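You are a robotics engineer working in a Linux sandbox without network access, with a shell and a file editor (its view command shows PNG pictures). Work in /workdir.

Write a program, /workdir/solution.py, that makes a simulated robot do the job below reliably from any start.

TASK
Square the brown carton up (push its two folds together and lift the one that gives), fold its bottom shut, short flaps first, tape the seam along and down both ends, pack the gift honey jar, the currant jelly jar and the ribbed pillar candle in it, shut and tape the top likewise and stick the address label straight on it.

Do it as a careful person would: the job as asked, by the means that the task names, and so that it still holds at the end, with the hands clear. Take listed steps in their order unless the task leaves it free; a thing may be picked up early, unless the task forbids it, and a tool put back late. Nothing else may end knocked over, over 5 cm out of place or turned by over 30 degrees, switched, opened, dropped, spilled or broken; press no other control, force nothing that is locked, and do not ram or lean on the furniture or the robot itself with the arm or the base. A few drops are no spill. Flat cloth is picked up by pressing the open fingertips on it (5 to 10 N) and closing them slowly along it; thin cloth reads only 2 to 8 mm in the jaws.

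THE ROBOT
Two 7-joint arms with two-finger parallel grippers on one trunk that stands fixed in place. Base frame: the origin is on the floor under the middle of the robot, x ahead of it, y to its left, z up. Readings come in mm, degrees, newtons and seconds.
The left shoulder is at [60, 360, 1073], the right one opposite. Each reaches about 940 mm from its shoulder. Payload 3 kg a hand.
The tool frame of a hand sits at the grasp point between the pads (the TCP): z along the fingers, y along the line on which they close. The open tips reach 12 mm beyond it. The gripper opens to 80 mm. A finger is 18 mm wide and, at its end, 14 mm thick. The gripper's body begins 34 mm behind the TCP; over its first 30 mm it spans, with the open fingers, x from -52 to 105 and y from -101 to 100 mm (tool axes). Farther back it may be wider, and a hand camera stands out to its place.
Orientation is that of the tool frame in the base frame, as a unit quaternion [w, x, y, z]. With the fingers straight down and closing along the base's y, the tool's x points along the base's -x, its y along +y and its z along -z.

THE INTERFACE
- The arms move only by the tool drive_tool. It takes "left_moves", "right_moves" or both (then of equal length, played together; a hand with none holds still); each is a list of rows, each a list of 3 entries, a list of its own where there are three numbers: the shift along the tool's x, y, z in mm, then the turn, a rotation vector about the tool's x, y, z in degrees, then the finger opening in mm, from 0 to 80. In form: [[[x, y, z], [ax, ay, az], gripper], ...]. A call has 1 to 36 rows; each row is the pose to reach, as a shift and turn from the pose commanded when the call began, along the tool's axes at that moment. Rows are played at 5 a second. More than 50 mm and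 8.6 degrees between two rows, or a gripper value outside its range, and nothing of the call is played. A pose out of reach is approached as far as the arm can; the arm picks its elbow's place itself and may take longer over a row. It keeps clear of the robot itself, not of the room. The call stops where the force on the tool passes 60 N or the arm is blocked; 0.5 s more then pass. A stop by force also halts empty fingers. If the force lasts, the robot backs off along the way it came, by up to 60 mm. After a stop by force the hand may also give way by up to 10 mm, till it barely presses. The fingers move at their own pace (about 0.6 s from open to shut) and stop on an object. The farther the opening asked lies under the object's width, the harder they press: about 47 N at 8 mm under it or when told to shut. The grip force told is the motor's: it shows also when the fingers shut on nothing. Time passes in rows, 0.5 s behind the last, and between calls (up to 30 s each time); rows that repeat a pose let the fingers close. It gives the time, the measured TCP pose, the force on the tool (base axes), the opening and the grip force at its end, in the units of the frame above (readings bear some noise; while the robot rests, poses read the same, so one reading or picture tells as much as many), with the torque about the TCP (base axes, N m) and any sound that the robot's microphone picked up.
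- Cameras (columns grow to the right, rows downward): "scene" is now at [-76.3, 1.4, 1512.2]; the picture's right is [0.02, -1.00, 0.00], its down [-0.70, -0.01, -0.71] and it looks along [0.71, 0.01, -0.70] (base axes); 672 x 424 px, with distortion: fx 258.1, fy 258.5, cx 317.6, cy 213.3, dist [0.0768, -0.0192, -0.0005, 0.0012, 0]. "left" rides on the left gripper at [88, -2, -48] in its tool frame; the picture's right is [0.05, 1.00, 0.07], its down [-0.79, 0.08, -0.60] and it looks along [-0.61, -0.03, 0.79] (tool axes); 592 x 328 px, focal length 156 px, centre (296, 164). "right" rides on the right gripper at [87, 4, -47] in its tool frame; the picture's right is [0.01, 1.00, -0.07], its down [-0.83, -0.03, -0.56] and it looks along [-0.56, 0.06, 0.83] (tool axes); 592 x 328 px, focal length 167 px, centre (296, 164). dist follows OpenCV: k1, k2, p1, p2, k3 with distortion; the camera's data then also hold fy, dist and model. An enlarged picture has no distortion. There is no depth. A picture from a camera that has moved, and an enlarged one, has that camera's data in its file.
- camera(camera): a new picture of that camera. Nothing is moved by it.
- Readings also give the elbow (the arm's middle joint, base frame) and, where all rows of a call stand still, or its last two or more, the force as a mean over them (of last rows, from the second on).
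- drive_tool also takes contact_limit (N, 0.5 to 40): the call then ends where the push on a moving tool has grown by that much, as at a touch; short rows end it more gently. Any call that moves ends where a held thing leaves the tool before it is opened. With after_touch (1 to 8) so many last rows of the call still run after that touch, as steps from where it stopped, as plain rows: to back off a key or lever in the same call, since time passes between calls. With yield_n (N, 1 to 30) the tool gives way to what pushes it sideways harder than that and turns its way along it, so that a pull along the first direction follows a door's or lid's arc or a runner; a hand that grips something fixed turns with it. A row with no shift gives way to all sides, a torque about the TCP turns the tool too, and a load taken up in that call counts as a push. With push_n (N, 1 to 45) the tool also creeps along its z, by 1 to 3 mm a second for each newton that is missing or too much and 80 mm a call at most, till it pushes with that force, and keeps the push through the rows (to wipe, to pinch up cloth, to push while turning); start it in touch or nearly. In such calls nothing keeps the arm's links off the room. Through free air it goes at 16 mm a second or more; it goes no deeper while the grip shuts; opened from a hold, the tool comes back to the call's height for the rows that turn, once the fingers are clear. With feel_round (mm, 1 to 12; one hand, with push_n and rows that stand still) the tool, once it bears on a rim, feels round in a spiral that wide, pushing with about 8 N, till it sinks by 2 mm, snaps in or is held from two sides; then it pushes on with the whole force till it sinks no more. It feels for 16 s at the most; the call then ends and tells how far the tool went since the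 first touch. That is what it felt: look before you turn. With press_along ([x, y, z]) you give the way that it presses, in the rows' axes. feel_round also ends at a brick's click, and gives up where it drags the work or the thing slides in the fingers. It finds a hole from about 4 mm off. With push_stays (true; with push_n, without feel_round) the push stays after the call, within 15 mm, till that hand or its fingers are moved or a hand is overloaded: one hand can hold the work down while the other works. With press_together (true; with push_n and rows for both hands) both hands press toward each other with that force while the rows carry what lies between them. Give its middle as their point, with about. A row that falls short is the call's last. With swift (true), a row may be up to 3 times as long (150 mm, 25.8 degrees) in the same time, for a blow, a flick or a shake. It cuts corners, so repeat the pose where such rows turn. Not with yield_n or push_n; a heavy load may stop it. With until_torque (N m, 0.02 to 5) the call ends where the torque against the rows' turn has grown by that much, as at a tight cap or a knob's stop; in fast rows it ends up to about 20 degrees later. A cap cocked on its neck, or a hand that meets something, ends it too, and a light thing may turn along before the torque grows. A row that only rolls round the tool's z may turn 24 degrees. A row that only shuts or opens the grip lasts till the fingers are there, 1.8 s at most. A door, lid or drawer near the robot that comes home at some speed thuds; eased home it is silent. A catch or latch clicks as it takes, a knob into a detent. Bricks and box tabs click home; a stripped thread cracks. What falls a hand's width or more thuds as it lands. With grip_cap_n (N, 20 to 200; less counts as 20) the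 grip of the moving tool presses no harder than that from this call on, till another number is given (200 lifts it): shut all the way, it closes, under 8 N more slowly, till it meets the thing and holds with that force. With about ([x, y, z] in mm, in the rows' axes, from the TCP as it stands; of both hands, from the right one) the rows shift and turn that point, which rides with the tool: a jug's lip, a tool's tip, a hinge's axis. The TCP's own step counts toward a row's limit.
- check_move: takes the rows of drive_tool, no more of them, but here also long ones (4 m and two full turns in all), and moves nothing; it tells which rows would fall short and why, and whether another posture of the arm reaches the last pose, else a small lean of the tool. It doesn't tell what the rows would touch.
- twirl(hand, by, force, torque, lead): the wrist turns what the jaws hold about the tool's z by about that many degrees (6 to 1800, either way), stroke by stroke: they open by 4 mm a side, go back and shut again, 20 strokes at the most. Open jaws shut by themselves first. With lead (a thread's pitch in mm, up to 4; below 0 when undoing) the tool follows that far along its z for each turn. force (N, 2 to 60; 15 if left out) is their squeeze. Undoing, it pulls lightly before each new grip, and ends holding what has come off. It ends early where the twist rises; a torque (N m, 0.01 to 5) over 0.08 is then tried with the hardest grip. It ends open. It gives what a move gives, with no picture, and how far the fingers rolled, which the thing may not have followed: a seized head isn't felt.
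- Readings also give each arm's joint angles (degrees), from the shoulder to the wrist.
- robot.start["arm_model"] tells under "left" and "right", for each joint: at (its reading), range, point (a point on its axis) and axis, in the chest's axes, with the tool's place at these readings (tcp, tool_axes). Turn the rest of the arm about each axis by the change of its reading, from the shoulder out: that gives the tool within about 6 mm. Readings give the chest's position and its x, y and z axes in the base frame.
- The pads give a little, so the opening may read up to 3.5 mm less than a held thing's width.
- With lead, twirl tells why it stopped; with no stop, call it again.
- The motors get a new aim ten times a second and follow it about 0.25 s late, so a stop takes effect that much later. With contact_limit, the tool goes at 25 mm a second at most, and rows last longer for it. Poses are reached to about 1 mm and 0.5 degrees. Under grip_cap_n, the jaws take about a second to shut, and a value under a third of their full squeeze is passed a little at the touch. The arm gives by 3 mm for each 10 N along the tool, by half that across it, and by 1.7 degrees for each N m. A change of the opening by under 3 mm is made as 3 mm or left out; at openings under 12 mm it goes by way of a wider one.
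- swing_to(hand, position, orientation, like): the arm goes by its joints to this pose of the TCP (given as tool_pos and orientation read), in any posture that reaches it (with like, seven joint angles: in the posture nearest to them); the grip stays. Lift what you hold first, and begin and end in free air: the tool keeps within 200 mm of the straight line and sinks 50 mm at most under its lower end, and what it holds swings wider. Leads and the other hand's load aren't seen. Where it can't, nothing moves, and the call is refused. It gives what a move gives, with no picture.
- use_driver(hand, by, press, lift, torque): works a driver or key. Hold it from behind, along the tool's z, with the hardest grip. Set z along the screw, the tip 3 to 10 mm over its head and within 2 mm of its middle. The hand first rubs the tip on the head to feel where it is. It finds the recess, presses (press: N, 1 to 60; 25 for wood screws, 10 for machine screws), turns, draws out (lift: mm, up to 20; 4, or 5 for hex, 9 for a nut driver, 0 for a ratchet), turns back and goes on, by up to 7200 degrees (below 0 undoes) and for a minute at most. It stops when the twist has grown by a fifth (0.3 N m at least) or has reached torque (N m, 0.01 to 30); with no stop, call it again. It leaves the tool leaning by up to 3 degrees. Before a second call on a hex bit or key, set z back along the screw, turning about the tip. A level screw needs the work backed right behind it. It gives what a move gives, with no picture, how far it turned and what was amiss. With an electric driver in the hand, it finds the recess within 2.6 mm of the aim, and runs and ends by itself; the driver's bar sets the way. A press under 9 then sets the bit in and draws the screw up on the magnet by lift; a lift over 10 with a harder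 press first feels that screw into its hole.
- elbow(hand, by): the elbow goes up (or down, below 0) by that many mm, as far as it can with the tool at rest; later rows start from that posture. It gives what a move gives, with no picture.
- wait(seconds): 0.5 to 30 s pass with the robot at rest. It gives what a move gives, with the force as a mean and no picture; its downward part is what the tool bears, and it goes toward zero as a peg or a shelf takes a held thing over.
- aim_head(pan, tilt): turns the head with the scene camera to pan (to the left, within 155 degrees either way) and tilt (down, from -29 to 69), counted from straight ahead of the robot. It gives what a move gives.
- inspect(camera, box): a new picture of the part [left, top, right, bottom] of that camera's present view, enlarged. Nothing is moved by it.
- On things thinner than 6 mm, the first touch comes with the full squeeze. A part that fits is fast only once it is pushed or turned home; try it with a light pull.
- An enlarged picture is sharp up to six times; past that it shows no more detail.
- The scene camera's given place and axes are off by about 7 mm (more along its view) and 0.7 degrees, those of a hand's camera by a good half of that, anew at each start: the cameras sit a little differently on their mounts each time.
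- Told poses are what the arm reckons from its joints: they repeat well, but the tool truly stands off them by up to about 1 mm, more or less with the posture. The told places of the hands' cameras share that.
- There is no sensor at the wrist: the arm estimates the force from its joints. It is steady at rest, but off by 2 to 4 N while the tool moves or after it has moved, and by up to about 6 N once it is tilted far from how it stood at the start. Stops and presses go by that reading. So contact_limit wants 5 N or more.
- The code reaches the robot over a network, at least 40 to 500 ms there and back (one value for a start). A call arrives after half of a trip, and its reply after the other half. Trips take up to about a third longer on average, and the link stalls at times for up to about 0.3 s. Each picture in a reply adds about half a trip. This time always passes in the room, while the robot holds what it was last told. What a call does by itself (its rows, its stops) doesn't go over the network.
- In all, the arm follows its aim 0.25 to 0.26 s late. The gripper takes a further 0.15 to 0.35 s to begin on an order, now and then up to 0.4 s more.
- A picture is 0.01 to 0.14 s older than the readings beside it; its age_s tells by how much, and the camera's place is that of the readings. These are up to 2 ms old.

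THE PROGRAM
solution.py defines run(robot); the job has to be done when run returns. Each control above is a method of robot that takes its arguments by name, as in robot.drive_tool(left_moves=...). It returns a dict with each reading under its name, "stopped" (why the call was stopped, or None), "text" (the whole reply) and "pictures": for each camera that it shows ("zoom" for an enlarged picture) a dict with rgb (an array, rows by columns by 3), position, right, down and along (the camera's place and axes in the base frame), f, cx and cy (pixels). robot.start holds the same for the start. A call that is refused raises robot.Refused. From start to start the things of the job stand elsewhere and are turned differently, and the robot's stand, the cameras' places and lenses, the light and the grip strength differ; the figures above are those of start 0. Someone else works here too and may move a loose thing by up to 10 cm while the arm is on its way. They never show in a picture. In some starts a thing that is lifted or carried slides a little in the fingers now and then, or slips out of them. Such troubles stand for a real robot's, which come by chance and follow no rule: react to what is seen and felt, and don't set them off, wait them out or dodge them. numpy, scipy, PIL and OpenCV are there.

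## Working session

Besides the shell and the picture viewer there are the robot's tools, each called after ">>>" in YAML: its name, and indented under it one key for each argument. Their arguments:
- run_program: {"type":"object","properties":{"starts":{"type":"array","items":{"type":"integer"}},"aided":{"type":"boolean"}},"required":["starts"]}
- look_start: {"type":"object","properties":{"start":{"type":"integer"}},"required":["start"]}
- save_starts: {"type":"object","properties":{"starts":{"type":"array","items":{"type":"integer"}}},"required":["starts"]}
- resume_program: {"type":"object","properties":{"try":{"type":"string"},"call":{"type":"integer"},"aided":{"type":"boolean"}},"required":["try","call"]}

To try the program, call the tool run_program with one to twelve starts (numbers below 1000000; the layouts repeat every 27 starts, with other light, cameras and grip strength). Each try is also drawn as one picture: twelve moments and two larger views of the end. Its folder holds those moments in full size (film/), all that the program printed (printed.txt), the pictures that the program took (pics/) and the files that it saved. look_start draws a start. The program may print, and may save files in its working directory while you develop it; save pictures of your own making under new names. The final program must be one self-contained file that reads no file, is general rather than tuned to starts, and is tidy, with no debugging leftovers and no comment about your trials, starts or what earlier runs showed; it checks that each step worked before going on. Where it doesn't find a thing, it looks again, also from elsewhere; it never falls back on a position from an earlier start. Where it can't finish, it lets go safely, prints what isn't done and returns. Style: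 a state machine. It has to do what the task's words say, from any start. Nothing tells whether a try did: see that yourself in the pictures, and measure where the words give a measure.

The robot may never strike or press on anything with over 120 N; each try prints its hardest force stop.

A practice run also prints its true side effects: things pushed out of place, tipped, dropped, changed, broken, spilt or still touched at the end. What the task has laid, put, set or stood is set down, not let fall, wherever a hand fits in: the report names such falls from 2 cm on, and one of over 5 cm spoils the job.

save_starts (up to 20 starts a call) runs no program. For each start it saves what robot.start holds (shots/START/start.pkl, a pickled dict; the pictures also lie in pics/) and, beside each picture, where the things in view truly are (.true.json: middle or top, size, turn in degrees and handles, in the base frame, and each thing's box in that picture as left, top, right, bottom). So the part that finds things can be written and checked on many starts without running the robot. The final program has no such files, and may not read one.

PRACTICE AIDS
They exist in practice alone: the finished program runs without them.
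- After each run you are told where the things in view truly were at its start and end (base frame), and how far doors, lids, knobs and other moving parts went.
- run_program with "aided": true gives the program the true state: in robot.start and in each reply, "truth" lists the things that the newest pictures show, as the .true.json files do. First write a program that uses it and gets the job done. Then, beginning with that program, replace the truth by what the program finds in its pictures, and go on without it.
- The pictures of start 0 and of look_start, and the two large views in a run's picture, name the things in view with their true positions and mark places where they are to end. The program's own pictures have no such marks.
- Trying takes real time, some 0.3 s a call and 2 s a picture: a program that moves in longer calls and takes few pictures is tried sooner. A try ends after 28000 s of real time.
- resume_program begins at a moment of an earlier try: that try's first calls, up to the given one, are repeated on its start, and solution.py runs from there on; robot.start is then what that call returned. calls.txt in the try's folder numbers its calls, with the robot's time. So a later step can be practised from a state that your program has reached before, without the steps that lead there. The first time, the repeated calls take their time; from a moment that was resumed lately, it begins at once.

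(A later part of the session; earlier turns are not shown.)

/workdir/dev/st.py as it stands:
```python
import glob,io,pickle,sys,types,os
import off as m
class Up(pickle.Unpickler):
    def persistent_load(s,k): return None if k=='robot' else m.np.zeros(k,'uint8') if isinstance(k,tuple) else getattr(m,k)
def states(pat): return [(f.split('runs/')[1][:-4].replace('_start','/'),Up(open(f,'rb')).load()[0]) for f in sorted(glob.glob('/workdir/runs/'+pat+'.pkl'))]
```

```bash
cd /workdir/dev; sed -n 1,470p src/60_job.py
```

```text
# ---------------------------------------------------------------- the job

SIDES = ((1, 1), (-1, 1), (1, -1), (-1, -1))
TRIES, VISITS = 3, 16

# The places in the carton, in the order of filling: along, across, where the hand's camera points, and for which goods.
BERTHS = (47, -8, 180, (HONEY, JELLY)), (0, 38, -90, (CANDLE,)), (-48, -8, 0, (HONEY, JELLY))

# The parts of a script in which a good is taken; and the hand's leans to try, each with the margin that it may give up.
TAKING = "approach", "reach", "lift"
GRIP_LEANS = ([0], 0), ([-22, 22], 0), ([-40, 40], 0), ([-12, 12, -25, 25], 7), ([-12, 12, -25, 25], 13)

# Where to go on after trouble in a state; other states are simply tried again.
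AGAIN = {"clear_way": "find_good", "pack": "find_good", "stand_good": "find_good", "draw_good": "find_good",
         "nudge": "survey", "square": "find_fold", "stand_up": "find_tube", "fetch_carton": "find_carton",
         "spread": "find_carton", "fold_short": "find_carton", "fold_long": "find_carton", "hold_shut": "find_carton",
         "tip_gun": "find_gun", "draw_gun": "find_gun", "return_gun": "find_gun", "fetch_gun": "find_gun",
         "tape": "find_gun", "check_tape": "find_carton", "turn_over": "find_side_up", "bend_back": "find_side_up",
         "take_label": "make_room", "stick_label": "check_label", "check_label": "make_room"}


class Job:
    """The state machine. Each state does one step, checks it and names the next state."""

    def __init__(self, robot):
        self.bot = Bot(robot)
        self.eyes = Eyes(self.bot)
        self.troubles, self.visits = Counter(), Counter()
        self.undone = ["squaring the carton", "taping its bottom", "packing", "taping its top", "labelling"]
        self.goods, self.offset = {}, np.zeros(3)
        self.held = self.handled = self.gun_home = None
        self.holds_flaps = self.butt_is_hemmed_in = False
        self.flaps = self.aimed_flaps = UPRIGHT

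    def run(self):
        state = "prepare"
        while state != "end":
            state = self.step(state)
        print("Not done: " + ", ".join(self.undone) if self.undone else "The parcel is ready.")

    def step(self, state):
        self.visits[state] += 1
        try:
            require(self.visits[state] <= VISITS, "the work does not get on")
            return getattr(self, state)()
        except Exception as trouble:
            print(f"Trouble in {state}: {trouble}")
        stage = state, len(self.undone), len(self.unpacked)
        self.troubles[stage] += 1
        again = self.troubles[stage] < TRIES
        backed_off = self.back_off(["right"] if again and self.holds_flaps else HANDS)
        return AGAIN.get(state, state) if again and backed_off else "end"

    def done(self, part):
        self.undone = [other for other in self.undone if other != part]

    @property
    def bottom_shut(self):
        return "taping its bottom" not in self.undone

    @property
    def unpacked(self):
        if "packing" not in self.undone:
            return []
        return [good for good in GOODS if not (self.bottom_shut and self.box.holds(self.goods[good]))]

    # ------------------------------------------------------------ helpers of several states

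    def back_off(self, hands):
        """Puts back what is held, and takes hands away from the work. Tells whether that went well."""
        bot = self.bot

        def let_go(hand):
            bot.settle(hand)
            require(not self.held or self.held[0] != hand, "the held thing has not been set down")
            if bot.aim[hand].gap < 3:
                bot.jaws(hand, min(80, bot.gap(hand) + 16))

        def rise(hand):
            bot.shift(hand, Z * np.clip(bot.floor + 230 - bot.aim[hand].p[2], 0, 130), step=15)

        def goes_well(action, *arguments):
            try:
                action(*arguments)
                return True
            except Trouble as trouble:
                print(f"Trouble in backing off: {trouble}")
                return False

        for _ in range(TRIES):
            outcomes = [goes_well(partial(bot.call, "wait", seconds=1)), not self.held or goes_well(self.put_back)]
            upper_first = sorted(hands, key=lambda hand: -bot.aim[hand].p[2])
            outcomes += [goes_well(let_go, hand) for hand in upper_first]
            outcomes += [goes_well(action, hand) for hand in upper_first for action in (rise, bot.park)]
            if all(outcomes):
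                return True
        return False

    def holding(self, hand, *parts):
        """Notes that a hand holds a thing, which it will carry through these parts of a script."""
        self.held = hand, [pair[HANDS.index(hand)] for part in parts for pair in part]

    def put_back(self):
        """Takes the held thing back along its way, from the nearest pose of that on, as far as it goes."""
        bot, (hand, way) = self.bot, self.held
        here = bot.aim[hand]
        if bot.gap(hand) > 2:
            nearest = min(range(len(way)), key=lambda i: here.steps_to(way[i], 5, 2))
            with suppress(Trouble):
                bot.go(hand, here.up(max(0, way[nearest].p[2] - here.p[2])), *way[nearest::-1], step=20, hold=2)
            bot.call("wait", seconds=1)
        if bot.gap(hand) > 2:
            self.set_down(hand, bot.aim[hand].p[2] - self.eyes.table)
        self.held, self.let_go_at = None, bot.aim[hand].p

    def set_down(self, hand, depth):
        require(self.bot.touch(hand, -Z * depth), "nothing is felt under the thing to set down")
        self.held, self.let_go_at = None, self.bot.aim[hand].p
        self.bot.jaws(hand, min(80, self.bot.gap(hand) + 18))

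    def has_moved(self, was, now, leeway):
        """Whether a hand's camera finds a thing off its place. The same offset twice is one between the cameras."""
        before, self.offset = self.offset, now - was
        return norm(self.offset) > leeway and (norm(self.offset - before) > 5 or norm(self.offset) > 2 * leeway)

    def see(self, *likely):
        """Finds the upright carton anew, and gives the angles of its upper flaps."""
        self.box, self.flaps = self.eyes.seek("right", self.eyes.upright_carton, self.box, likely or [self.flaps])
        return self.flaps

    def due(self):
        """The state that the open carton's flaps call for."""
        near, far, left, right = self.flaps
        folded, spot = min(near, far) > 40 or self.aimed_flaps == SPRUNG, self.on_spot()
        leeway, turning = (40, 14) if folded else (75, 22)
        if norm(self.box.c - spot.c) > leeway or not -14 < self.box.yaw - spot.yaw < turning:
            return "fetch_carton"
        if folded:
            return "fold_long"
        if right > -45 or (self.bottom_shut and left > -40):
            return "spread"
        return "pack" if self.bottom_shut and self.unpacked else "fold_short"

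    def find_goods(self):
        """Looks where the goods stand now; one that stays hidden is taken to be where it was last seen."""
        middle = vec(BENCH[0], self.box.c[1] + 450 if self.bottom_shut else self.label.c[1] + 90, self.eyes.table)
        for good in self.unpacked:
            with suppress(Trouble):
                self.goods[good] = self.eyes.seek("left", self.eyes.good, good, middle, (230, 340))
            require(good in self.goods, f"the {good.name} is not to be seen")

    def others(self, good):
        return [place for other, place in self.goods.items() if other is not good]

    def neighbours(self, good):
        return np.vstack([self.layout.fixtures, goods_posts(self.others(good))])

    def has_room(self, good, script, slack=0):
        """Whether a hand that handles a good keeps off its neighbours, and off the flaps of the open carton."""
        balls = hand_balls(script) - vec(0, 0, 0, slack)
        if self.bottom_shut and good in self.unpacked and clearance(balls, self.carton_balls()) < 6:
            return False
        return room(balls, self.neighbours(good)).min() > 4

    def carton_balls(self):
        return card_balls(slabs(self.box, self.flaps, SHUT if self.bottom_shut else UPRIGHT))

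    def with_room(self, good, scripts, parts, slack=0):
        return [script for script in scripts if self.has_room(good, {part: script[part] for part in parts}, slack)]

    def carry(self, good, goal, scripts):
        """Takes a good to its goal by one of the scripts, unless it has been moved meanwhile."""
        bot, was = self.bot, self.goods[good]
        self.handled, self.let_go_at = good, was
        script = bot.begin(scripts)
        hand, = lanes(script)
        bot.both(script["approach"], hold=1)
        with suppress(Trouble):
            self.goods[good] = self.eyes.good_near(good, was, 125, self.others(good), hand)
        if self.has_moved(was, self.goods[good], 14):
            return bot.park()
        bot.reach(script["reach"])
        bot.jaws(hand, 0, grip_cap_n=28)
        require(abs(bot.gap(hand) - 2 * good.radius) < 7, f"the {good.name} is not in the jaws")
        self.holding(hand, script["lift"], script["carry"])
        bot.both(script["lift"], step=10, hold=1)
        bot.both(script["carry"], step=25)
        bot.both(script["lower"], step=20, hold=2)
        require(bot.gap(hand) > good.radius, f"the {good.name} has left the jaws")
        self.set_down(hand, 45)
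        self.part_with(hand, good, goal, script["leave"])
        self.handled = None
        bot.shift(hand, Z * 130)
        bot.park()

    def part_with(self, hand, good, place, leave):
        """Takes the open hand off a good, and strips the good off on the ground if it comes up with a finger.

        For that the hand also moves toward its camera, which takes its back off the carton's rim.
        """
        down = self.bot.aim[hand]
        for more in (0, 4, 7, 10):
            deeper = down.up(-3 - more).by(down.R[:, 0] * more).jaws(down.gap - more)
            self.bot.go(hand, deeper, step=5, contact_limit=12)
            self.bot.both(leave, step=12, hold=2)
            with suppress(Trouble):
                self.eyes.good_near(good, place, 18, (), hand)
                self.goods[good] = place
                return
        raise Trouble(f"the {good.name} does not stand where it was set down")

    def draw(self, hand, script, name):
        """Bears on the thing under the fingertips, and draws it over the table."""
        bot = self.bot
        end, clear = (script[part][-1][HANDS.index(hand)] for part in ("draw", "leave"))
        require(bot.touch(hand, -Z * 60), f"the {name} is not felt")
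        bot.go(hand, end.up(bot.aim[hand].p[2] - end.p[2]), step=6, angle=4, hold=3, push_n=9)
        bot.jaws(hand, clear.gap)
        bot.both(script["leave"], step=15)
        bot.park(hand)

    def carton_room(self):
        """Balls for the room that the carton now takes from the table."""
        return self.carton_balls() + vec(0, 0, -40, 25) if self.bottom_shut else card_balls(lying_slabs(self.flat))

    def free_places(self, good, balls):
        """Places of bare table within easy reach, where a good is clear of these balls."""
        edge = self.layout.edge
        view = self.eyes.look(vec(edge.c[0] + 150, 230, self.eyes.table), (180, 330))
        places = [p for p in self.eyes.bare_places(view, edge, vec(edge.c[0], -80, 0), self.goods.values())
                  if stretch("left", p) < 740 and all(norm(p - other) > 85 for other in self.others(good))]
        places = [p for p, spare in zip(places, room(balls, goods_posts(places))) if spare > 22]
        require(places, f"there is no room for the {good.name}")
        return places

    def move_aside(self, good):
        start, lift = self.goods[good], 190 if self.bottom_shut else 100
        places = self.free_places(good, self.carton_room() if self.bottom_shut else self.needed)
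        goals = sorted((place for place in places if norm(place - start) > 30),
                       key=lambda place: max(740, stretch("right", place)) + 0.05 * norm(place - start))
        for (leans, slack), goal in product(GRIP_LEANS, goals[::1 + len(goals) // 6]):
            scripts = [carry_script("left", good, start, goal, yaw, 0, lift, lean)
                       for lean in leans for yaw in (180, 150, 210, 120, 90, 240, 0, 60, 270)]
            scripts = self.with_room(good, scripts, (*TAKING, "lower"), slack)
            if self.bot.can_follow(scripts):
                return self.carry(good, goal, scripts)
        raise Trouble(f"no hand gets at the {good.name}")

    # ------------------------------------------------------------ states: getting ready

    def prepare(self):
        """Shows the fingers to the cameras, to learn how these sit."""
        bot, eyes, sightings = self.bot, self.eyes, []
        for pair in bot.begin([showing_script(20 * (self.visits["prepare"] - 1))])["show"]:
            bot.both([pair], hold=2)
            sightings += eyes.sight_fingers("scene", "left") + eyes.sight_fingers("scene", "right")
        require(eyes.calibrate("scene", sightings) >= 8, "the head camera does not make out the fingers")
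        for hand in HANDS:
            eyes.calibrate(hand, eyes.sight_fingers(hand, hand))
        bot.park()
        return "feel_table"

    def feel_table(self):
        bot, eyes = self.bot, self.eyes
        over = Pose(eyes.seek("right", eyes.flat_carton).at(80, 0, 70), axes(-Z, y=heading(70)), 80)
        bot.both(bot.begin([{"down": rights([over.up(110), over])}])["down"], hold=2)
        require(bot.touch("right", -Z * 100), "the table is not felt")
        bot.bear("right", 12)
        eyes.table = bot.pose("right").p[2] - FINGER_END - FLAT_HEIGHT
        bot.floor = eyes.table + 60
        bot.shift("right", Z * 120)
        bot.park()
        return "survey"

    def survey(self):
        """Finds all things, and what has to be moved before the carton can be opened."""
        eyes = self.eyes
        self.flat = eyes.seek("right", lambda: eyes.lying_carton(eyes.flat_carton()))
        self.label = eyes.seek("left", eyes.label)
        edge = eyes.seek("right", eyes.table_edge, self.flat)
        gun, ball = eyes.seek("right", eyes.gun, edge), None
        with suppress(Trouble):
            ball = eyes.string_ball(vec(BENCH[0], self.label.c[1] + 150, eyes.table))
        self.layout = Layout(edge, self.label, gun, ball)
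        self.find_goods()
        self.opening = next((opening for opening in islice(self.layout.openings(self.flat), 25)
                             if self.bot.can_follow([opening.nudge or square_script(self.flat, opening.lying)])), None)
        require(self.opening, "there is no room to open the carton")
        self.needed = np.vstack([self.opening.balls, self.layout.work_balls])
        self.in_way = [good for good, place in self.goods.items() if room(self.needed, goods_posts([place]))[0] < 12]
        return "clear_way" if self.in_way else "nudge" if self.opening.nudge else "square"

    def clear_way(self):
        self.move_aside(min(self.in_way, key=lambda good: stretch("left", self.goods[good])))
        return "survey"

    def find_good(self):
        """Looks whether the good that was last handled still stands."""
        eyes, good, going_on = self.eyes, self.handled, "pack" if self.bottom_shut else "survey"
        if not good:
            return going_on
        self.goods[good] = last = vec(*self.let_go_at[:2], eyes.table)
        hand = min(HANDS, key=lambda hand: norm(LOOKOUTS[hand][:2] - last[:2]))
        if good not in self.unpacked:
            with suppress(Trouble):
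                self.goods[good] = eyes.seek(hand, eyes.good_near, good, last + Z * 2 * CARD, 45, self.others(good))
                self.handled = None
                return going_on
        middle, top = eyes.seek(hand, eyes.dropped_good, good, last, self.others(good))
        self.goods[good], self.fallen = vec(*middle[:2], eyes.table), Box(middle, azimuth(top))
        if good in self.unpacked and not top[2]:
            return "stand_good" if self.bot.can_follow(self.ways_to_stand(good, self.fallen)) else "draw_good"
        self.handled = None
        return going_on

    def ways_to_stand(self, good, fallen, yaws=(0, 60, -60, 120, -120)):
        scripts = [righting_script(hand, good, fallen, lean, yaw) for yaw, lean, hand in product(yaws, (52, 32), HANDS)]
        return [script for script in scripts if self.has_room(good, script)]

    def draw_good(self):
        """Draws a fallen good to where a hand has room to stand it up."""
        def way_is_clear(place):
            way = np.c_[np.linspace(fallen.c, place, 12), np.full(12, good.top / 2)]
            return (room(way, posts) >= np.minimum(5, room(way[:1], posts))).all()

        bot, good, fallen, posts = self.bot, self.handled, self.fallen, self.neighbours(self.handled)
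        places = sorted(self.free_places(good, self.carton_room()) + Z * good.body, key=lambda p: norm(p - fallen.c))
        goals = (Box(place, fallen.yaw + spin) for place in filter(way_is_clear, places[::3])
                 for spin in (0, 50, -50, 100, -100) if norm(place - fallen.c) > 40)
        goal = next((goal for goal in islice(goals, 250) if bot.can_follow(self.ways_to_stand(good, goal, [0]))), None)
        require(goal, f"there is no room to stand the {good.name} up")
        back, end = (replace(box, c=box.at(up=good.body - 3)) for box in (fallen, goal))
        script = bot.begin([draw_script(hand, back, end, spin, 22) for hand in HANDS for spin in (0, 180)])
        bot.both(script["approach"], hold=2)
        self.draw(*lanes(script), script, good.name)
        self.let_go_at = goal.c
        return "find_good"

    def stand_good(self):
        bot, good = self.bot, self.handled
        script = bot.begin(self.ways_to_stand(good, self.fallen))
        hand, = lanes(script)
        bot.both(script["approach"], step=25)
        bot.reach(script["reach"])
        bot.jaws(hand, 0, grip_cap_n=35)
        require(abs(bot.gap(hand) - 2 * good.body) < 7, f"the {good.name} is not in the jaws")
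        self.holding(hand, script["carry"])
        bot.both(script["carry"], step=10, hold=2)
        self.set_down(hand, 30)
        bot.gently(script["leave"], 14)
        bot.park()
        return "find_good"

    def approach_flat(self, script):
        """Brings the hands down beside the flat carton, if that still lies as it did."""
        self.bot.both(self.bot.begin([script])["approach"][:1], hold=1)
        now = self.eyes.lying_carton(self.flat)
        require(all(norm(now.at(fold) - self.flat.at(fold)) < 6 for fold in (-110, 270)), "the carton has been moved")
        self.bot.both(script["approach"][1:], hold=2)

    def nudge(self):
        bot, script = self.bot, self.opening.nudge
        self.approach_flat(script)
        if "draw" in script:
            self.draw("right", script, "carton")
        else:
            bot.gently(script["push"], 14)
            bot.both(script["leave"], step=20)
            bot.park()
        return "survey"

    # ------------------------------------------------------------ states: the carton

    def square(self):
        bot, lying = self.bot, self.opening.lying
        script = square_script(self.flat, lying)
        self.approach_flat(script)
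        bot.both(script["land"], step=8, hold=1)
        bot.both(script["squeeze"], step=5, hold=2)
        bot.both(script["give"], step=12, hold=1)
        bot.both(script["open"], step=4, hold=1)
        bot.both(script["clear"])
        bot.both(script["lean"], step=10)
        bot.both(script["crease"], step=3, contact_limit=14)
        bot.both(script["leave"], step=10)
        bot.park()
        self.lying = self.eyes.seek("right", self.eyes.lying_carton, replace(lying, corner=80), (15, 15, 6, 12))
        require(55 < self.lying.corner < 105 and abs(self.lying.yaw - lying.yaw) < 25, "the carton has not opened")
        return "stand_up"

    def find_fold(self):
        """Looks how far a broken-off try has opened the carton."""
        eyes = self.eyes
        with suppress(Trouble):
            found = eyes.lying_carton(replace(self.flat, corner=30), (15, 15, 6, 6), (2, 15, 45, 60, 80))
            if found.corner > 6 and eyes.fit > 0.42:
                self.flat = self.lying = found
                return "stand_up" if found.corner > 55 else "square"
        return "survey"

    def stand_up(self):
        bot = self.bot
        self.box = Box(self.layout.spot + Z * ON_FLAPS, WORK_YAW, self.lying.corner)
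        script = bot.begin([stand_script(self.lying, self.box, slant) for slant in (20, 30, 12)])
        bot.both(script["approach"])
        bot.reach(script["reach"])
        bot.jaws("right", 0, grip_cap_n=25)
        require(bot.gap("right") > 2, "the flap is not in the jaws")
        self.holding("right", script["raise"])
        bot.both(script["raise"], hold=2)
        bot.both(script["set down"], step=6, hold=1)
        self.held = None
        bot.jaws("right", 30)
        bot.both(script["leave"])
        bot.park()
        return "find_tube"

    def find_tube(self):
        """Looks whether the opened carton stands or still lies."""
        eyes = self.eyes
        with suppress(Trouble):
            self.lying = eyes.lying_carton(self.lying, (15, 15, 6, 4))
        lying_fit = eyes.fit
        with suppress(Trouble):
            self.see(UPRIGHT)
        require(max(lying_fit, eyes.fit) > 0.4, "the opened carton is not to be seen")
        if lying_fit > eyes.fit:
            return "stand_up"
        self.done("squaring the carton")
        return self.due()

    def find_carton(self):
        """Looks how far a broken-off step has got with the flaps."""
        self.see(*set(product(*zip(self.flaps, self.aimed_flaps))))
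        if self.eyes.is_shut(self.box):
            self.see(SHUT)
            return "hold_shut"
        return self.due()

    def on_spot(self):
        """The carton as it should stand for the work on its flaps."""
        return replace(self.box, c=vec(*self.layout.spot[:2], self.box.c[2]), yaw=WORK_YAW + 90 - self.box.corner)

    def fetch_carton(self):
        bot, steepest = self.bot, np.abs(self.flaps).min()
        flaps = [(wall, angle) for wall, angle in zip(WALLS, self.flaps) if abs(angle) < steepest + 14]
        script = bot.begin([drag_script(hand, self.box, self.on_spot(), *flap, side)
                            for flap in flaps[::-1] for hand in HANDS[::-1] for side in (1, -1)])
        hand, = lanes(script)
        bot.both(script["approach"])
        bot.reach(script["straddle"])
        bot.jaws(hand, 0, grip_cap_n=25)
        require(bot.gap(hand) > 2, "the flap is not in the jaws")
        self.box = self.on_spot()
        bot.both(script["draw"], step=10, hold=2)
        bot.jaws(hand, 44)
        bot.both(script["leave"], step=20)
        bot.park()
        self.see()
        return self.due()

    def spread(self):
        bot, found, self.box = self.bot, self.box, self.on_spot()
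        self.aimed_flaps = FLARED if self.bottom_shut else ONE_OUT
        script = bot.begin([spread_script(found, self.box, self.bottom_shut)])
        bot.both(script["approach"])
        bot.reach(script["straddle"])
        bot.jaws("left", 0, grip_cap_n=25)
```

View /workdir/runs/151_start815729/film.png

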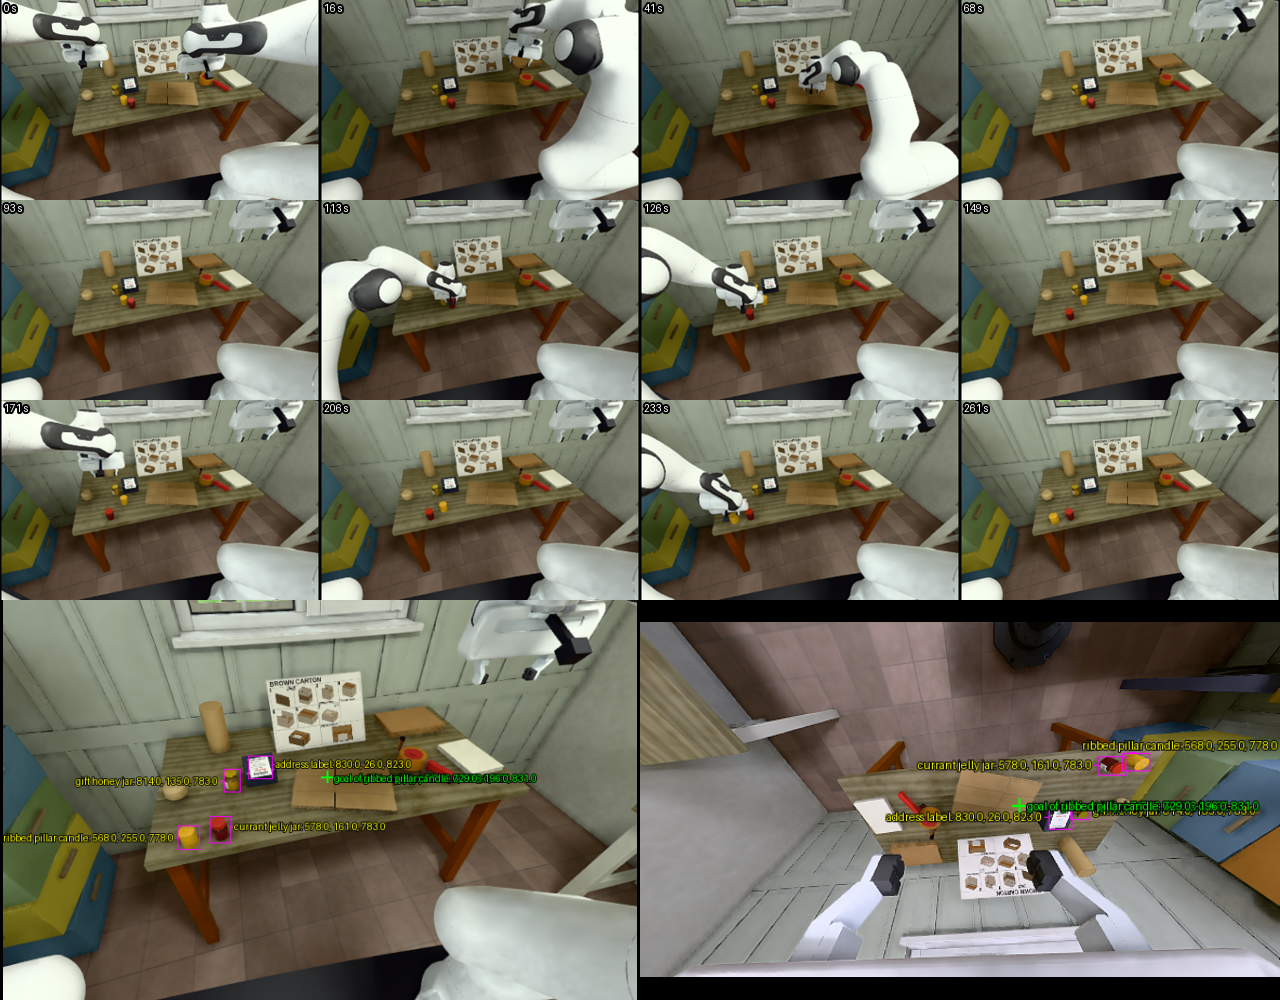

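```bash
cd /workdir/dev; sed -n '/def good(/,/def string_ball/p' src/45_eyes.py; grep -n "def good_\|def roundness\|def lid\|def likeness" src/*.py; R=../runs/151_start815729; grep -n "inspect" $R/calls.txt | grep left | cut -c1-60 | tr '\n' ';'
```

```text
    def good(self, good, middle, half):
        """Where a good stands, within half of a middle."""
        view = self.look(middle + Z * 35, np.maximum(half, 120), height=35)
        for place in self.likenesses(view, good, middle, half, 0.48):
            if has_neck(view, place + Z * good.top) != (good is CANDLE):
                return place
        raise Trouble(f"the {good.name} is not to be seen")

    def good_near(self, good, middle, half, others, camera=None):
        """Where a good stands that was last at middle; others are the places of the other goods."""
        view = self.look(middle + Z * good.top, max(100, half - 25), camera)
        for place in self.likenesses(view, good, middle, 18, 0.3) or self.likenesses(view, good, middle, half, 0.48):
            if all(norm(place - other) > 38 for other in others):
                return place
        raise Trouble(f"the {good.name} is not to be seen where it was")

    def dropped_good(self, good, place, others):
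        """A good that may stand or lie near a place: its middle, and the way to its top (the yellower end)."""
        def tried(axis):
            middle = place + Z * (good.top / 2 if axis[2] else good.body)
            shifts = view.onto(spots, middle[2]) - middle
            marks = good_outline(good, middle, axis, view.eye - shifts.mean(0))
            score = support(view, marks, NO_SLABS, NO_BALLS, shifts)
            return score.max(), middle + shifts[score.argmax()], axis

        view, spots = self.look(place, 190), grid(place + Z * 32, 180, 1.5).reshape(-1, 3)
        balls = np.array([[*other + Z * 35, 38] for other in others]).reshape(-1, 4)
        spots = spots[~hidden(spots, view.eye, NO_SLABS, balls)]
        spots = spots[COLOURED[good](view.colour(spots[:, None] + ring(range(0, 360, 30)) * 20)).mean(1) > 0.15]
        require(len(spots), f"the {good.name} is not to be seen")
        score, middle, axis = max(map(tried, [Z, *ring(range(0, 360, 5))]), key=lambda found: found[0])
        require(score > 0.63, f"the {good.name} is not to be seen, standing or lying")
        girdle = middle + ring(range(-60, 61, 10)) @ axes(axis, x=view.eye - middle).T * good.radius
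        ends = view.colour(girdle + np.outer((-0.4, 0.4), axis * good.top)[:, None])
        bottom, top = np.median(np.where(COLOURED[good](ends), hue(ends), -1), 1)
        return middle, -axis if bottom > top and not axis[2] else axis

    def bare_places(self, view, edge, start, goods):
        """Places with only table or goods all round: no other thing there, nor the table's end, crosses the grain."""
        step = 3
        across = (start - edge.c) @ edge.v + np.arange(0, 800, step)
        points = edge.c + np.arange(6, 330, step)[:, None, None] * edge.u + across[:, None] * edge.v
        colour = ndimage.uniform_filter1d(view.colour(points), 3, 0)
        change = np.roll(colour, 1, 1) - np.roll(colour, -1, 1)
        marked = np.linalg.norm(change, axis=2) > 0.17
        balls = np.array([[*place + Z * up, 36] for place in goods for up in (5, 35, 65)])
        marked &= ~hidden(points.reshape(-1, 3), view.eye, NO_SLABS, balls).reshape(marked.shape)
        marks, _ = ndimage.label(marked, np.ones((3, 3)))
        bare = (~marked | (np.bincount(marks.ravel())[marks] < 12)) & view.shows(points)
        ends = np.linalg.norm(np.median(change * view.shows(points)[..., None], 0), axis=1)
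        bare[:, 330 // step + np.argmax(ends[330 // step:-1]):] = False
        free = ndimage.distance_transform_edt(np.pad(bare, 1))[1:-1, 1:-1] * step > 42
        return points[::4, ::4][free[::4, ::4]]
src/40_vision.py:335:def good_outline(good, middle, axis, eye):
src/45_eyes.py:230:    def likenesses(self, view, good, middle, half, least):
src/45_eyes.py:245:    def good_near(self, good, middle, half, others, camera=None):
```

```bash
cd /workdir/dev; sed -n 228,237p src/45_eyes.py; sed -n '/^def hue/,/^def shows_tape/p' src/40_vision.py | sed -n '10,200p' | grep -n "" | sed -n 1,165p | cut -d: -f2- | awk '/^def (good|disc|top|rim|has_neck|finger_pixels|likeness|standing)|^COLOURED/{p=1} /^def (gun|light_ob|lightness|red_)/{p=0} p'; R=../runs/151_start815729; sed -n 50,150p $R/calls.txt | cut -c1-28 | tr '\n' ';'; ls $R/pics | grep png | tr '\n' ' '
```

```text
        return places[score.argmax()]

    def likenesses(self, view, good, middle, half, least):
        """Where things with this good's top stand, within half of a middle that lies on the same level."""
        def tops(around, half, step, least):
            return round_tops(view, grid(around, half, step), good.radius, COLOURED[good], least)

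        return [tops(top, 2, 0.5, 0)[0] - Z * good.top for top in tops(middle + Z * good.top, half, 1.5, least)]

    def good(self, good, middle, half):
COLOURED = {HONEY: is_yellow, JELLY: is_red, CANDLE: is_yellow}


def broad(mask, radius):
    """The parts of a mask that a disc of this radius fits into."""
    disc = cv2.getStructuringElement(cv2.MORPH_ELLIPSE, (2 * round(radius) + 1,) * 2)
    return cv2.morphologyEx(np.uint8(mask), cv2.MORPH_OPEN, disc)


def patches(mask, points, least):
    """The points of each connected patch of a mask, the largest first."""
    labels, count = ndimage.label(mask)
    sizes = np.bincount(labels.ravel())
    return [points[labels == i] for i in sorted(range(1, count + 1), key=lambda i: -sizes[i]) if sizes[i] >= least]


def rectangle(points):
    """Middle, direction, length and width of the least rectangle around level points."""
    (x, y), (a, b), angle = cv2.minAreaRect(np.float32(points[:, :2]))
    return vec(x, y, points[0, 2]), wrap(angle if a > b else angle + 90, 180), max(a, b), min(a, b)


def finger_pixels(view, pose, doubt):
    """Where the ends of a hand's white fingers are, and the pixels that show them."""
    def marks(side, spots):
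        return np.array([pose.p + pose.R @ vec(FINGER_HALF_WIDTH, side * (pose.gap / 2 + y), z) for y, z in spots])

    heights = (-4, -1, 2, 5, 8)
    pairs = [((10.2, z), (7.6, z)) for z in heights] + [((12.6, z), (15.4, z)) for z in heights]
    pairs += [((y, 9.2), (y, 12.2)) for y in (10.4, 11, 11.6, 12.2)]

    def match(side, shifts):
        inner, outer = (view.at_pixels(view.pixel(marks(side, spots)) + shifts[:, None]).min(-1)
                        for spots in zip(*pairs))
        return np.tanh(0.6 * (inner - outer)).mean(1)

    scale = view.focal / ((pose.p - view.eye) @ view.axes[:, 2])
    shifts = grid(np.zeros(3), doubt, doubt / 45).reshape(-1, 3)[:, :2] * scale
    common = shifts[np.argmax(sum(ndimage.maximum_filter(match(side, shifts).reshape(91, 91), 5) for side in (1, -1)))]
    shifts = common + grid(np.zeros(3), min(5, doubt / 3), 0.2).reshape(-1, 3)[:, :2] * scale
    sightings = []
    for side in (1, -1):
        score, end = match(side, shifts), marks(side, [(11.4, 6)])[0]
        if score.max() > 0.25:
            sightings.append((end, view.pixel(end) + shifts[score.argmax()]))
    return sightings


def has_neck(view, top):
    """Whether the colour changes down the side under a round top, as on a jar but not on a candle."""
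    sides = top + ring(azimuth(view.eye - top) + np.arange(-60, 61, 15)) * 22
    green = view.colour(sides[:, None] - np.arange(10, 35)[:, None] * Z)[..., 1]
    return np.sort(np.ptp(green, axis=1))[:5].mean() > 0.22


50 97.5 s inspect;51 98.3 s inspect;52 99.0 s inspect;53 99.4 s inspect;54 100.2 s inspect;55 103.0 s swing_to;56 106.0 s drive_tool;57 106.2 s inspect;58 109.7 s drive_tool;59 112.8 s drive_tool;60 114.0 s drive_tool;61 117.1 s drive_tool;62 119.1 s drive_tool;63 121.2 s drive_tool;64 123.2 s drive_tool;65 124.1 s drive_tool;66 125.9 s drive_tool;67 126.0 s inspect;68 128.8 s drive_tool;69 130.6 s drive_tool;70 130.8 s inspect;71 133.7 s drive_tool;72 135.8 s drive_tool;73 135.9 s inspect;74 138.8 s drive_tool;75 140.9 s drive_tool;76 141.0 s inspect;77 142.8 s wait;78 143.6 s drive_tool;79 146.1 s drive_tool;80 147.3 s drive_tool;81 149.2 s swing_to;82 149.3 s inspect;83 150.7 s inspect;84 161.4 s inspect;85 163.0 s inspect;86 163.4 s inspect;87 163.6 s inspect;88 164.1 s inspect;89 164.5 s inspect;90 164.9 s inspect;91 165.7 s inspect;92 166.3 s inspect;93 166.7 s inspect;94 167.6 s inspect;95 169.1 s drive_tool;96 171.0 s swing_to;97 173.2 s drive_tool;98 173.4 s inspect;99 176.9 s drive_tool;100 182.0 s drive_tool;101 183.6 s wait;102 185.7 s drive_tool;103 186.5 s drive_tool;104 189.0 s drive_tool;105 190.6 s drive_tool;106 192.7 s swing_to;107 192.9 s inspect;108 196.1 s inspect;109 206.2 s inspect;110 207.9 s inspect;111 208.3 s inspect;112 208.5 s inspect;113 209.0 s inspect;114 209.5 s inspect;115 209.8 s inspect;116 210.6 s inspect;117 211.2 s inspect;118 211.6 s inspect;119 212.4 s inspect;120 214.3 s drive_tool;121 217.0 s swing_to;122 220.0 s drive_tool;123 220.1 s inspect;124 223.7 s drive_tool;125 226.5 s drive_tool;126 227.7 s drive_tool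;127 230.8 s drive_tool;128 232.8 s drive_tool;129 234.3 s drive_tool;130 236.3 s drive_tool;131 237.2 s drive_tool;132 238.8 s drive_tool;133 239.0 s inspect;134 241.3 s drive_tool;135 243.2 s drive_tool;136 243.3 s inspect;137 245.9 s drive_tool;138 247.7 s drive_tool;139 247.9 s inspect;140 250.7 s drive_tool;141 252.5 s drive_tool;142 252.6 s inspect;143 254.4 s wait;144 255.2 s drive_tool;145 257.7 s drive_tool;146 258.9 s drive_tool;147 260.7 s swing_to;000_left.png 000_right.png 000_scene.png 004_zoom.png 005_zoom.png 008_zoom.png 009_zoom.png 012_zoom.png 013_zoom.png 014_zoom.png 015_zoom.png 020_zoom.png 032_zoom.png 033_zoom.png 035_zoom.png 036_zoom.png 037_zoom.png 038_zoom.png 039_zoom.png 040_zoom.png 041_zoom.png 043_zoom.png 044_zoom.png 045_zoom.png 049_zoom.png 052_zoom.png 053_zoom.png 055_zoom.png 056_zoom.png 057_zoom.png 058_zoom.png 059_zoom.png 060_zoom.png 061_zoom.png 062_zoom.png 064_zoom.png 065_zoom.png 069_zoom.png 082_zoom.png 085_zoom.png 089_zoom.png 093_zoom.png 100_zoom.png 101_zoom.png 102_zoom.png 104_zoom.png 105_zoom.png 106_zoom.png 107_zoom.png 108_zoom.png 109_zoom.png 110_zoom.png 111_zoom.png 112_zoom.png 113_zoom.png 118_zoom.png 129_zoom.png 130_zoom.png 131_zoom.png 133_zoom.png 134_zoom.png 135_zoom.png 136_zoom.png 137_zoom.png 138_zoom.png 139_zoom.png 140_zoom.png 141_zoom.png 142_zoom.png 147_zoom.png 158_zoom.png 161_zoom.png 165_zoom.png 168_zoom.png 
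```

```bash
cd /workdir/dev; sed -n '/^def round_tops/,/^def /p;/^def is_yellow/,/^COL/p' src/40_vision.py; P=../runs/151_start815729/pics; python mont.py -c 3 -w 480 $P/014_zoom.png $P/069_zoom.png $P/082_zoom.png $P/118_zoom.png $P/147_zoom.png $P/158_zoom.png
```

```text
def is_yellow(colour):
    return hue(colour) > 0.5


def is_orange(colour):
    return hue(colour) > 0.3


def is_pale(colour):
    return np.isnan(hue(colour))


def vividness(colour):
    return np.clip((colour[..., 0] - colour[..., 2] - 0.6) / 0.9, 0, 1)


GLARE = math.log(240)
COLOURED = {HONEY: is_yellow, JELLY: is_red, CANDLE: is_yellow}
def round_tops(view, places, radius, coloured, least):
    """Those of the places that are the top of a plain coloured cylinder, clearest first. Glare may whiten a part."""
    def around(radius, down=0, every=1):
        return view.colour(places[:, None] + spokes[::every] * radius - Z * down)

    places, spokes = places.reshape(-1, 3), ring(range(0, 360, 12))
    places = places[(coloured(around(0.7 * radius, every=5)).mean(1) > 1.4 * least - 0.1) & view.shows(places)]
    side = around(radius - 3, 8)
    places = places[(coloured(side) | (side[..., 0] > GLARE)).mean(1) > least + 0.44]
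    inside = around(0.75 * radius)
    own = np.median(inside, 1, keepdims=True)
    plain = 1 - contrast(inside[..., :2], own[..., :2], 0.3).mean(1)
    far = (places - view.eye)[:, :2] @ spokes[:, :2].T > 0
    rim = (contrast(around(radius - 1.3), around(radius + 1.3), 0.2) * np.where(far, 1.6, 0.4)).mean(1)
    apart = 2 * (contrast(around(radius + 4), own, 0.6) * far).mean(1)
    light = own[:, 0, 0] > np.median(view.logs[::8, ::8, 0]) - 0.2
    score, found = plain * rim * np.sqrt(apart) * light, []
    for i in np.argsort(-score)[:(score > least).sum()]:
        if all(norm(places[i] - other) > 2.1 * radius for other in found):
            found.append(places[i])
    return found


def has_neck(view, top):
/workdir/runs/151_start55871 (1440, 530) ['014_zoom.png', '069_zoom.png', '082_zoom.png', '118_zoom.png', '147_zoom.png', '158_zoom.png']
```

View /tmp/m.png

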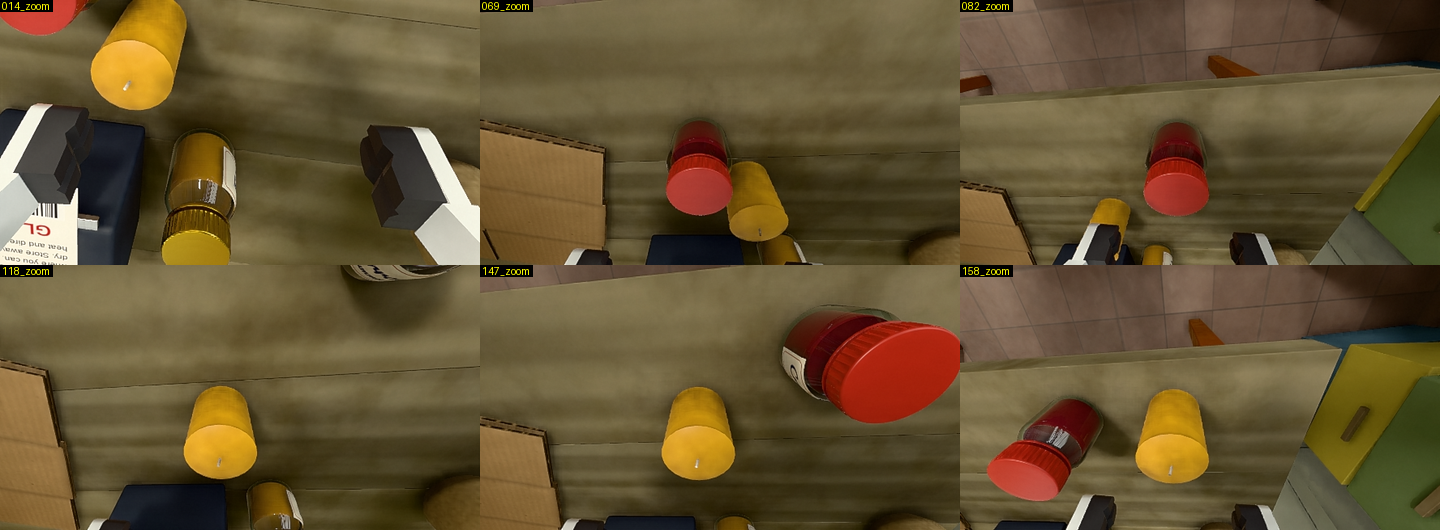

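```bash
cd /workdir/dev; cat sv.py | head -20; ls ../runs/151_start815729; cat ../runs/151_start815729/pics/000_left.json; echo; sed -n '/^def showing_script/,/^def /p' src/*.py; sed -n 8,14p ../runs/151_start815729/calls.txt; ls ../shots | wc -l; cat tcal.py | head -30
```

```text
"""offline eyes on survey.pkl"""
from off import *
import off,os
class SBot:
    def __init__(s,f):
        s.S=S=pickle.load(open(f,'rb')); n=int(f.split('start')[-1].split('/')[0]); s.n=n; s.T=S['truth']
        s.now={'pictures':{k:S['scene'] for k in('scene','left','right')}}; s.arms=bot.arms; s.mode=None
    def joints(s,h): return vec(-15,-34,0,117,0,97,-15)
    def pose(s,h):
        e=s.S['hands'][(*HANDS,'t').index(h)]; s.last=e[4]; return Pose(e[1],e[2],e[3])
    def call(s,name,camera,box):
        if s.mode=='hand': return {'pictures':{'zoom':s.last}}
        P=s.S['scene']; k=672/(box[2]-box[0]); Q=dict(P,f=P['f']*k,cx=(P['cx']-box[0])*k,cy=(P['cy']-box[1])*k); out=np.zeros((424,672,3),np.uint8)
        for t in [P]+s.S['tiles']:
            r=Q['f']/t['f']; M=np.array([[r,0,Q['cx']-.5-r*(t['cx']-.5)],[0,r,Q['cy']-.5-r*(t['cy']-.5)]]); im=cv2.GaussianBlur(t['rgb'],(0,0),.45/r) if r<.8 else t['rgb']
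            cv2.warpAffine(im,M,(672,424),out,borderMode=cv2.BORDER_TRANSPARENT)
        Q['rgb']=out; s.pic=Q; return {'pictures':{'zoom':Q}}
def eyes_of(f):
    b=SBot(f); e=Eyes(b); b.mode='hand'; b.agree=e.calibrate('scene',sum((e.sight_fingers('scene',h) for h in(*HANDS,'t')),[])); b.mode=None; e.table=b.S['hands'][2][1][2]-12-13.2; return b,e
FILES=sorted(glob.glob('/workdir/runs/*/survey.pkl'),key=lambda f:int(f.split('start')[-1].split('/')[0])%27)
calls.txt
film
film.png
pics
printed.txt
solution.py
{"position": [563.0, 197.4, 1141.0], "right": [-0.0165, 0.9987, -0.0483], "down": [0.8598, 0.0388, 0.5091], "along": [0.5103, -0.0331, -0.8594], "f": 140.4, "cx": 296.0, "cy": 164.0, "age_s": 0.028}
def showing_script(aside):
    """Both hands show their open fingers to the head camera, near to it and far from it."""
    def showing(*place):
        away = heading(azimuth(place))
        return Pose(vec(*place) + Y * aside, axes(leaning(away, 15), x=-away), 80)

    return {"show": [(showing(x, left, z), showing(x, right, z))
                     for x, left, right, z in ((450, 160, -260, 1130), (470, 260, -130, 1000), (650, 120, -400, 890))]}


# ---------------------------------------------------------------- the tape gun
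# Its axes: x from the handle to the roller, y toward the roll, z up as it lies.

ROLLER = vec(139, -54, 0)
ROLLER_RADIUS = 12.0
GUN_GRASP = vec(-42, -18, 0)
GUN_TO_TOOL = np.diag([-1.0, 1.0, -1.0])
GUN_BALLS = np.array([[*GUN_TO_TOOL @ (vec(x, y, 0) - GUN_GRASP), radius]
                      for x, y, radius in ((-135, -18, 22), (-95, -18, 22), (37, 8, 58), (105, -35, 35))])
GUN_HALF_THICKNESS = 28.0
GOOD_LEAN = 32.0
TAPE_DOWN = 43.0
AT_WALL = HALF_LENGTH + ROLLER_RADIUS
UP_WALL, OVER_LID, DOWN_WALL = 0.0, 6.0, 88.0


def gun_pose(roller, travel, pitch, wind=0.0, slid=0.0):
8 7.7 s inspect
9 10.7 s drive_tool
10 10.8 s inspect
11 11.1 s inspect
12 11.5 s inspect
13 11.8 s inspect
14 13.6 s drive_tool
36
import sys,json; sys.path.insert(0,'/workdir/dev')
from off import *
from st import states
from PIL import Image
import os
def pic(d,n):
    P=json.load(open(f'{d}/pics/{n}_zoom.json')); P={k:np.array(v) if isinstance(v,list) else v for k,v in P.items()}; P['rgb']=np.array(Image.open(f'{d}/pics/{n}_zoom.png').convert('RGB')); return P
for d in sorted(glob.glob('/workdir/runs/'+sys.argv[1])):
    j=states(d.split('/')[-1]+'/st_0000*')[0][1]; e=j.eyes; s=d[-12:]
    for h,n in zip(HANDS,[f[-12:-9] for f in sorted(glob.glob(d+'/pics/0[01]*zoom.png')) if Image.open(f).size[0]==592]):
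        P=pic(d,n); L=e.lenses[h]; A=lambda p:np.column_stack([p['right'],p['down'],p['along']]); R=A(P)@A(L).T; t=e.held_at[h]
        pose=Pose(P['position']+R@(t.p-L['position']),R@t.R,80); v=View(P,np.zeros(6))
        for doubt in (8,):
            si=[(P,*x) for x in finger_pixels(v,pose,doubt)]; e.calibrate(h,si); s+=f' {len(si)} {e.mounts[h][3:]}'
            if len(sys.argv)>2:
                for _,p,px in si: cv2.circle(P['rgb'],tuple(int(x) for x in px),3,(255,0,0) if doubt>10 else (0,255,0),-1); cv2.circle(P['rgb'],tuple(int(x) for x in v.pixel(p)),2,(0,0,255),-1)
                Image.fromarray(P['rgb']).save(f'/tmp/c_{d[-3:]}{h}.png')
    print(s)
```

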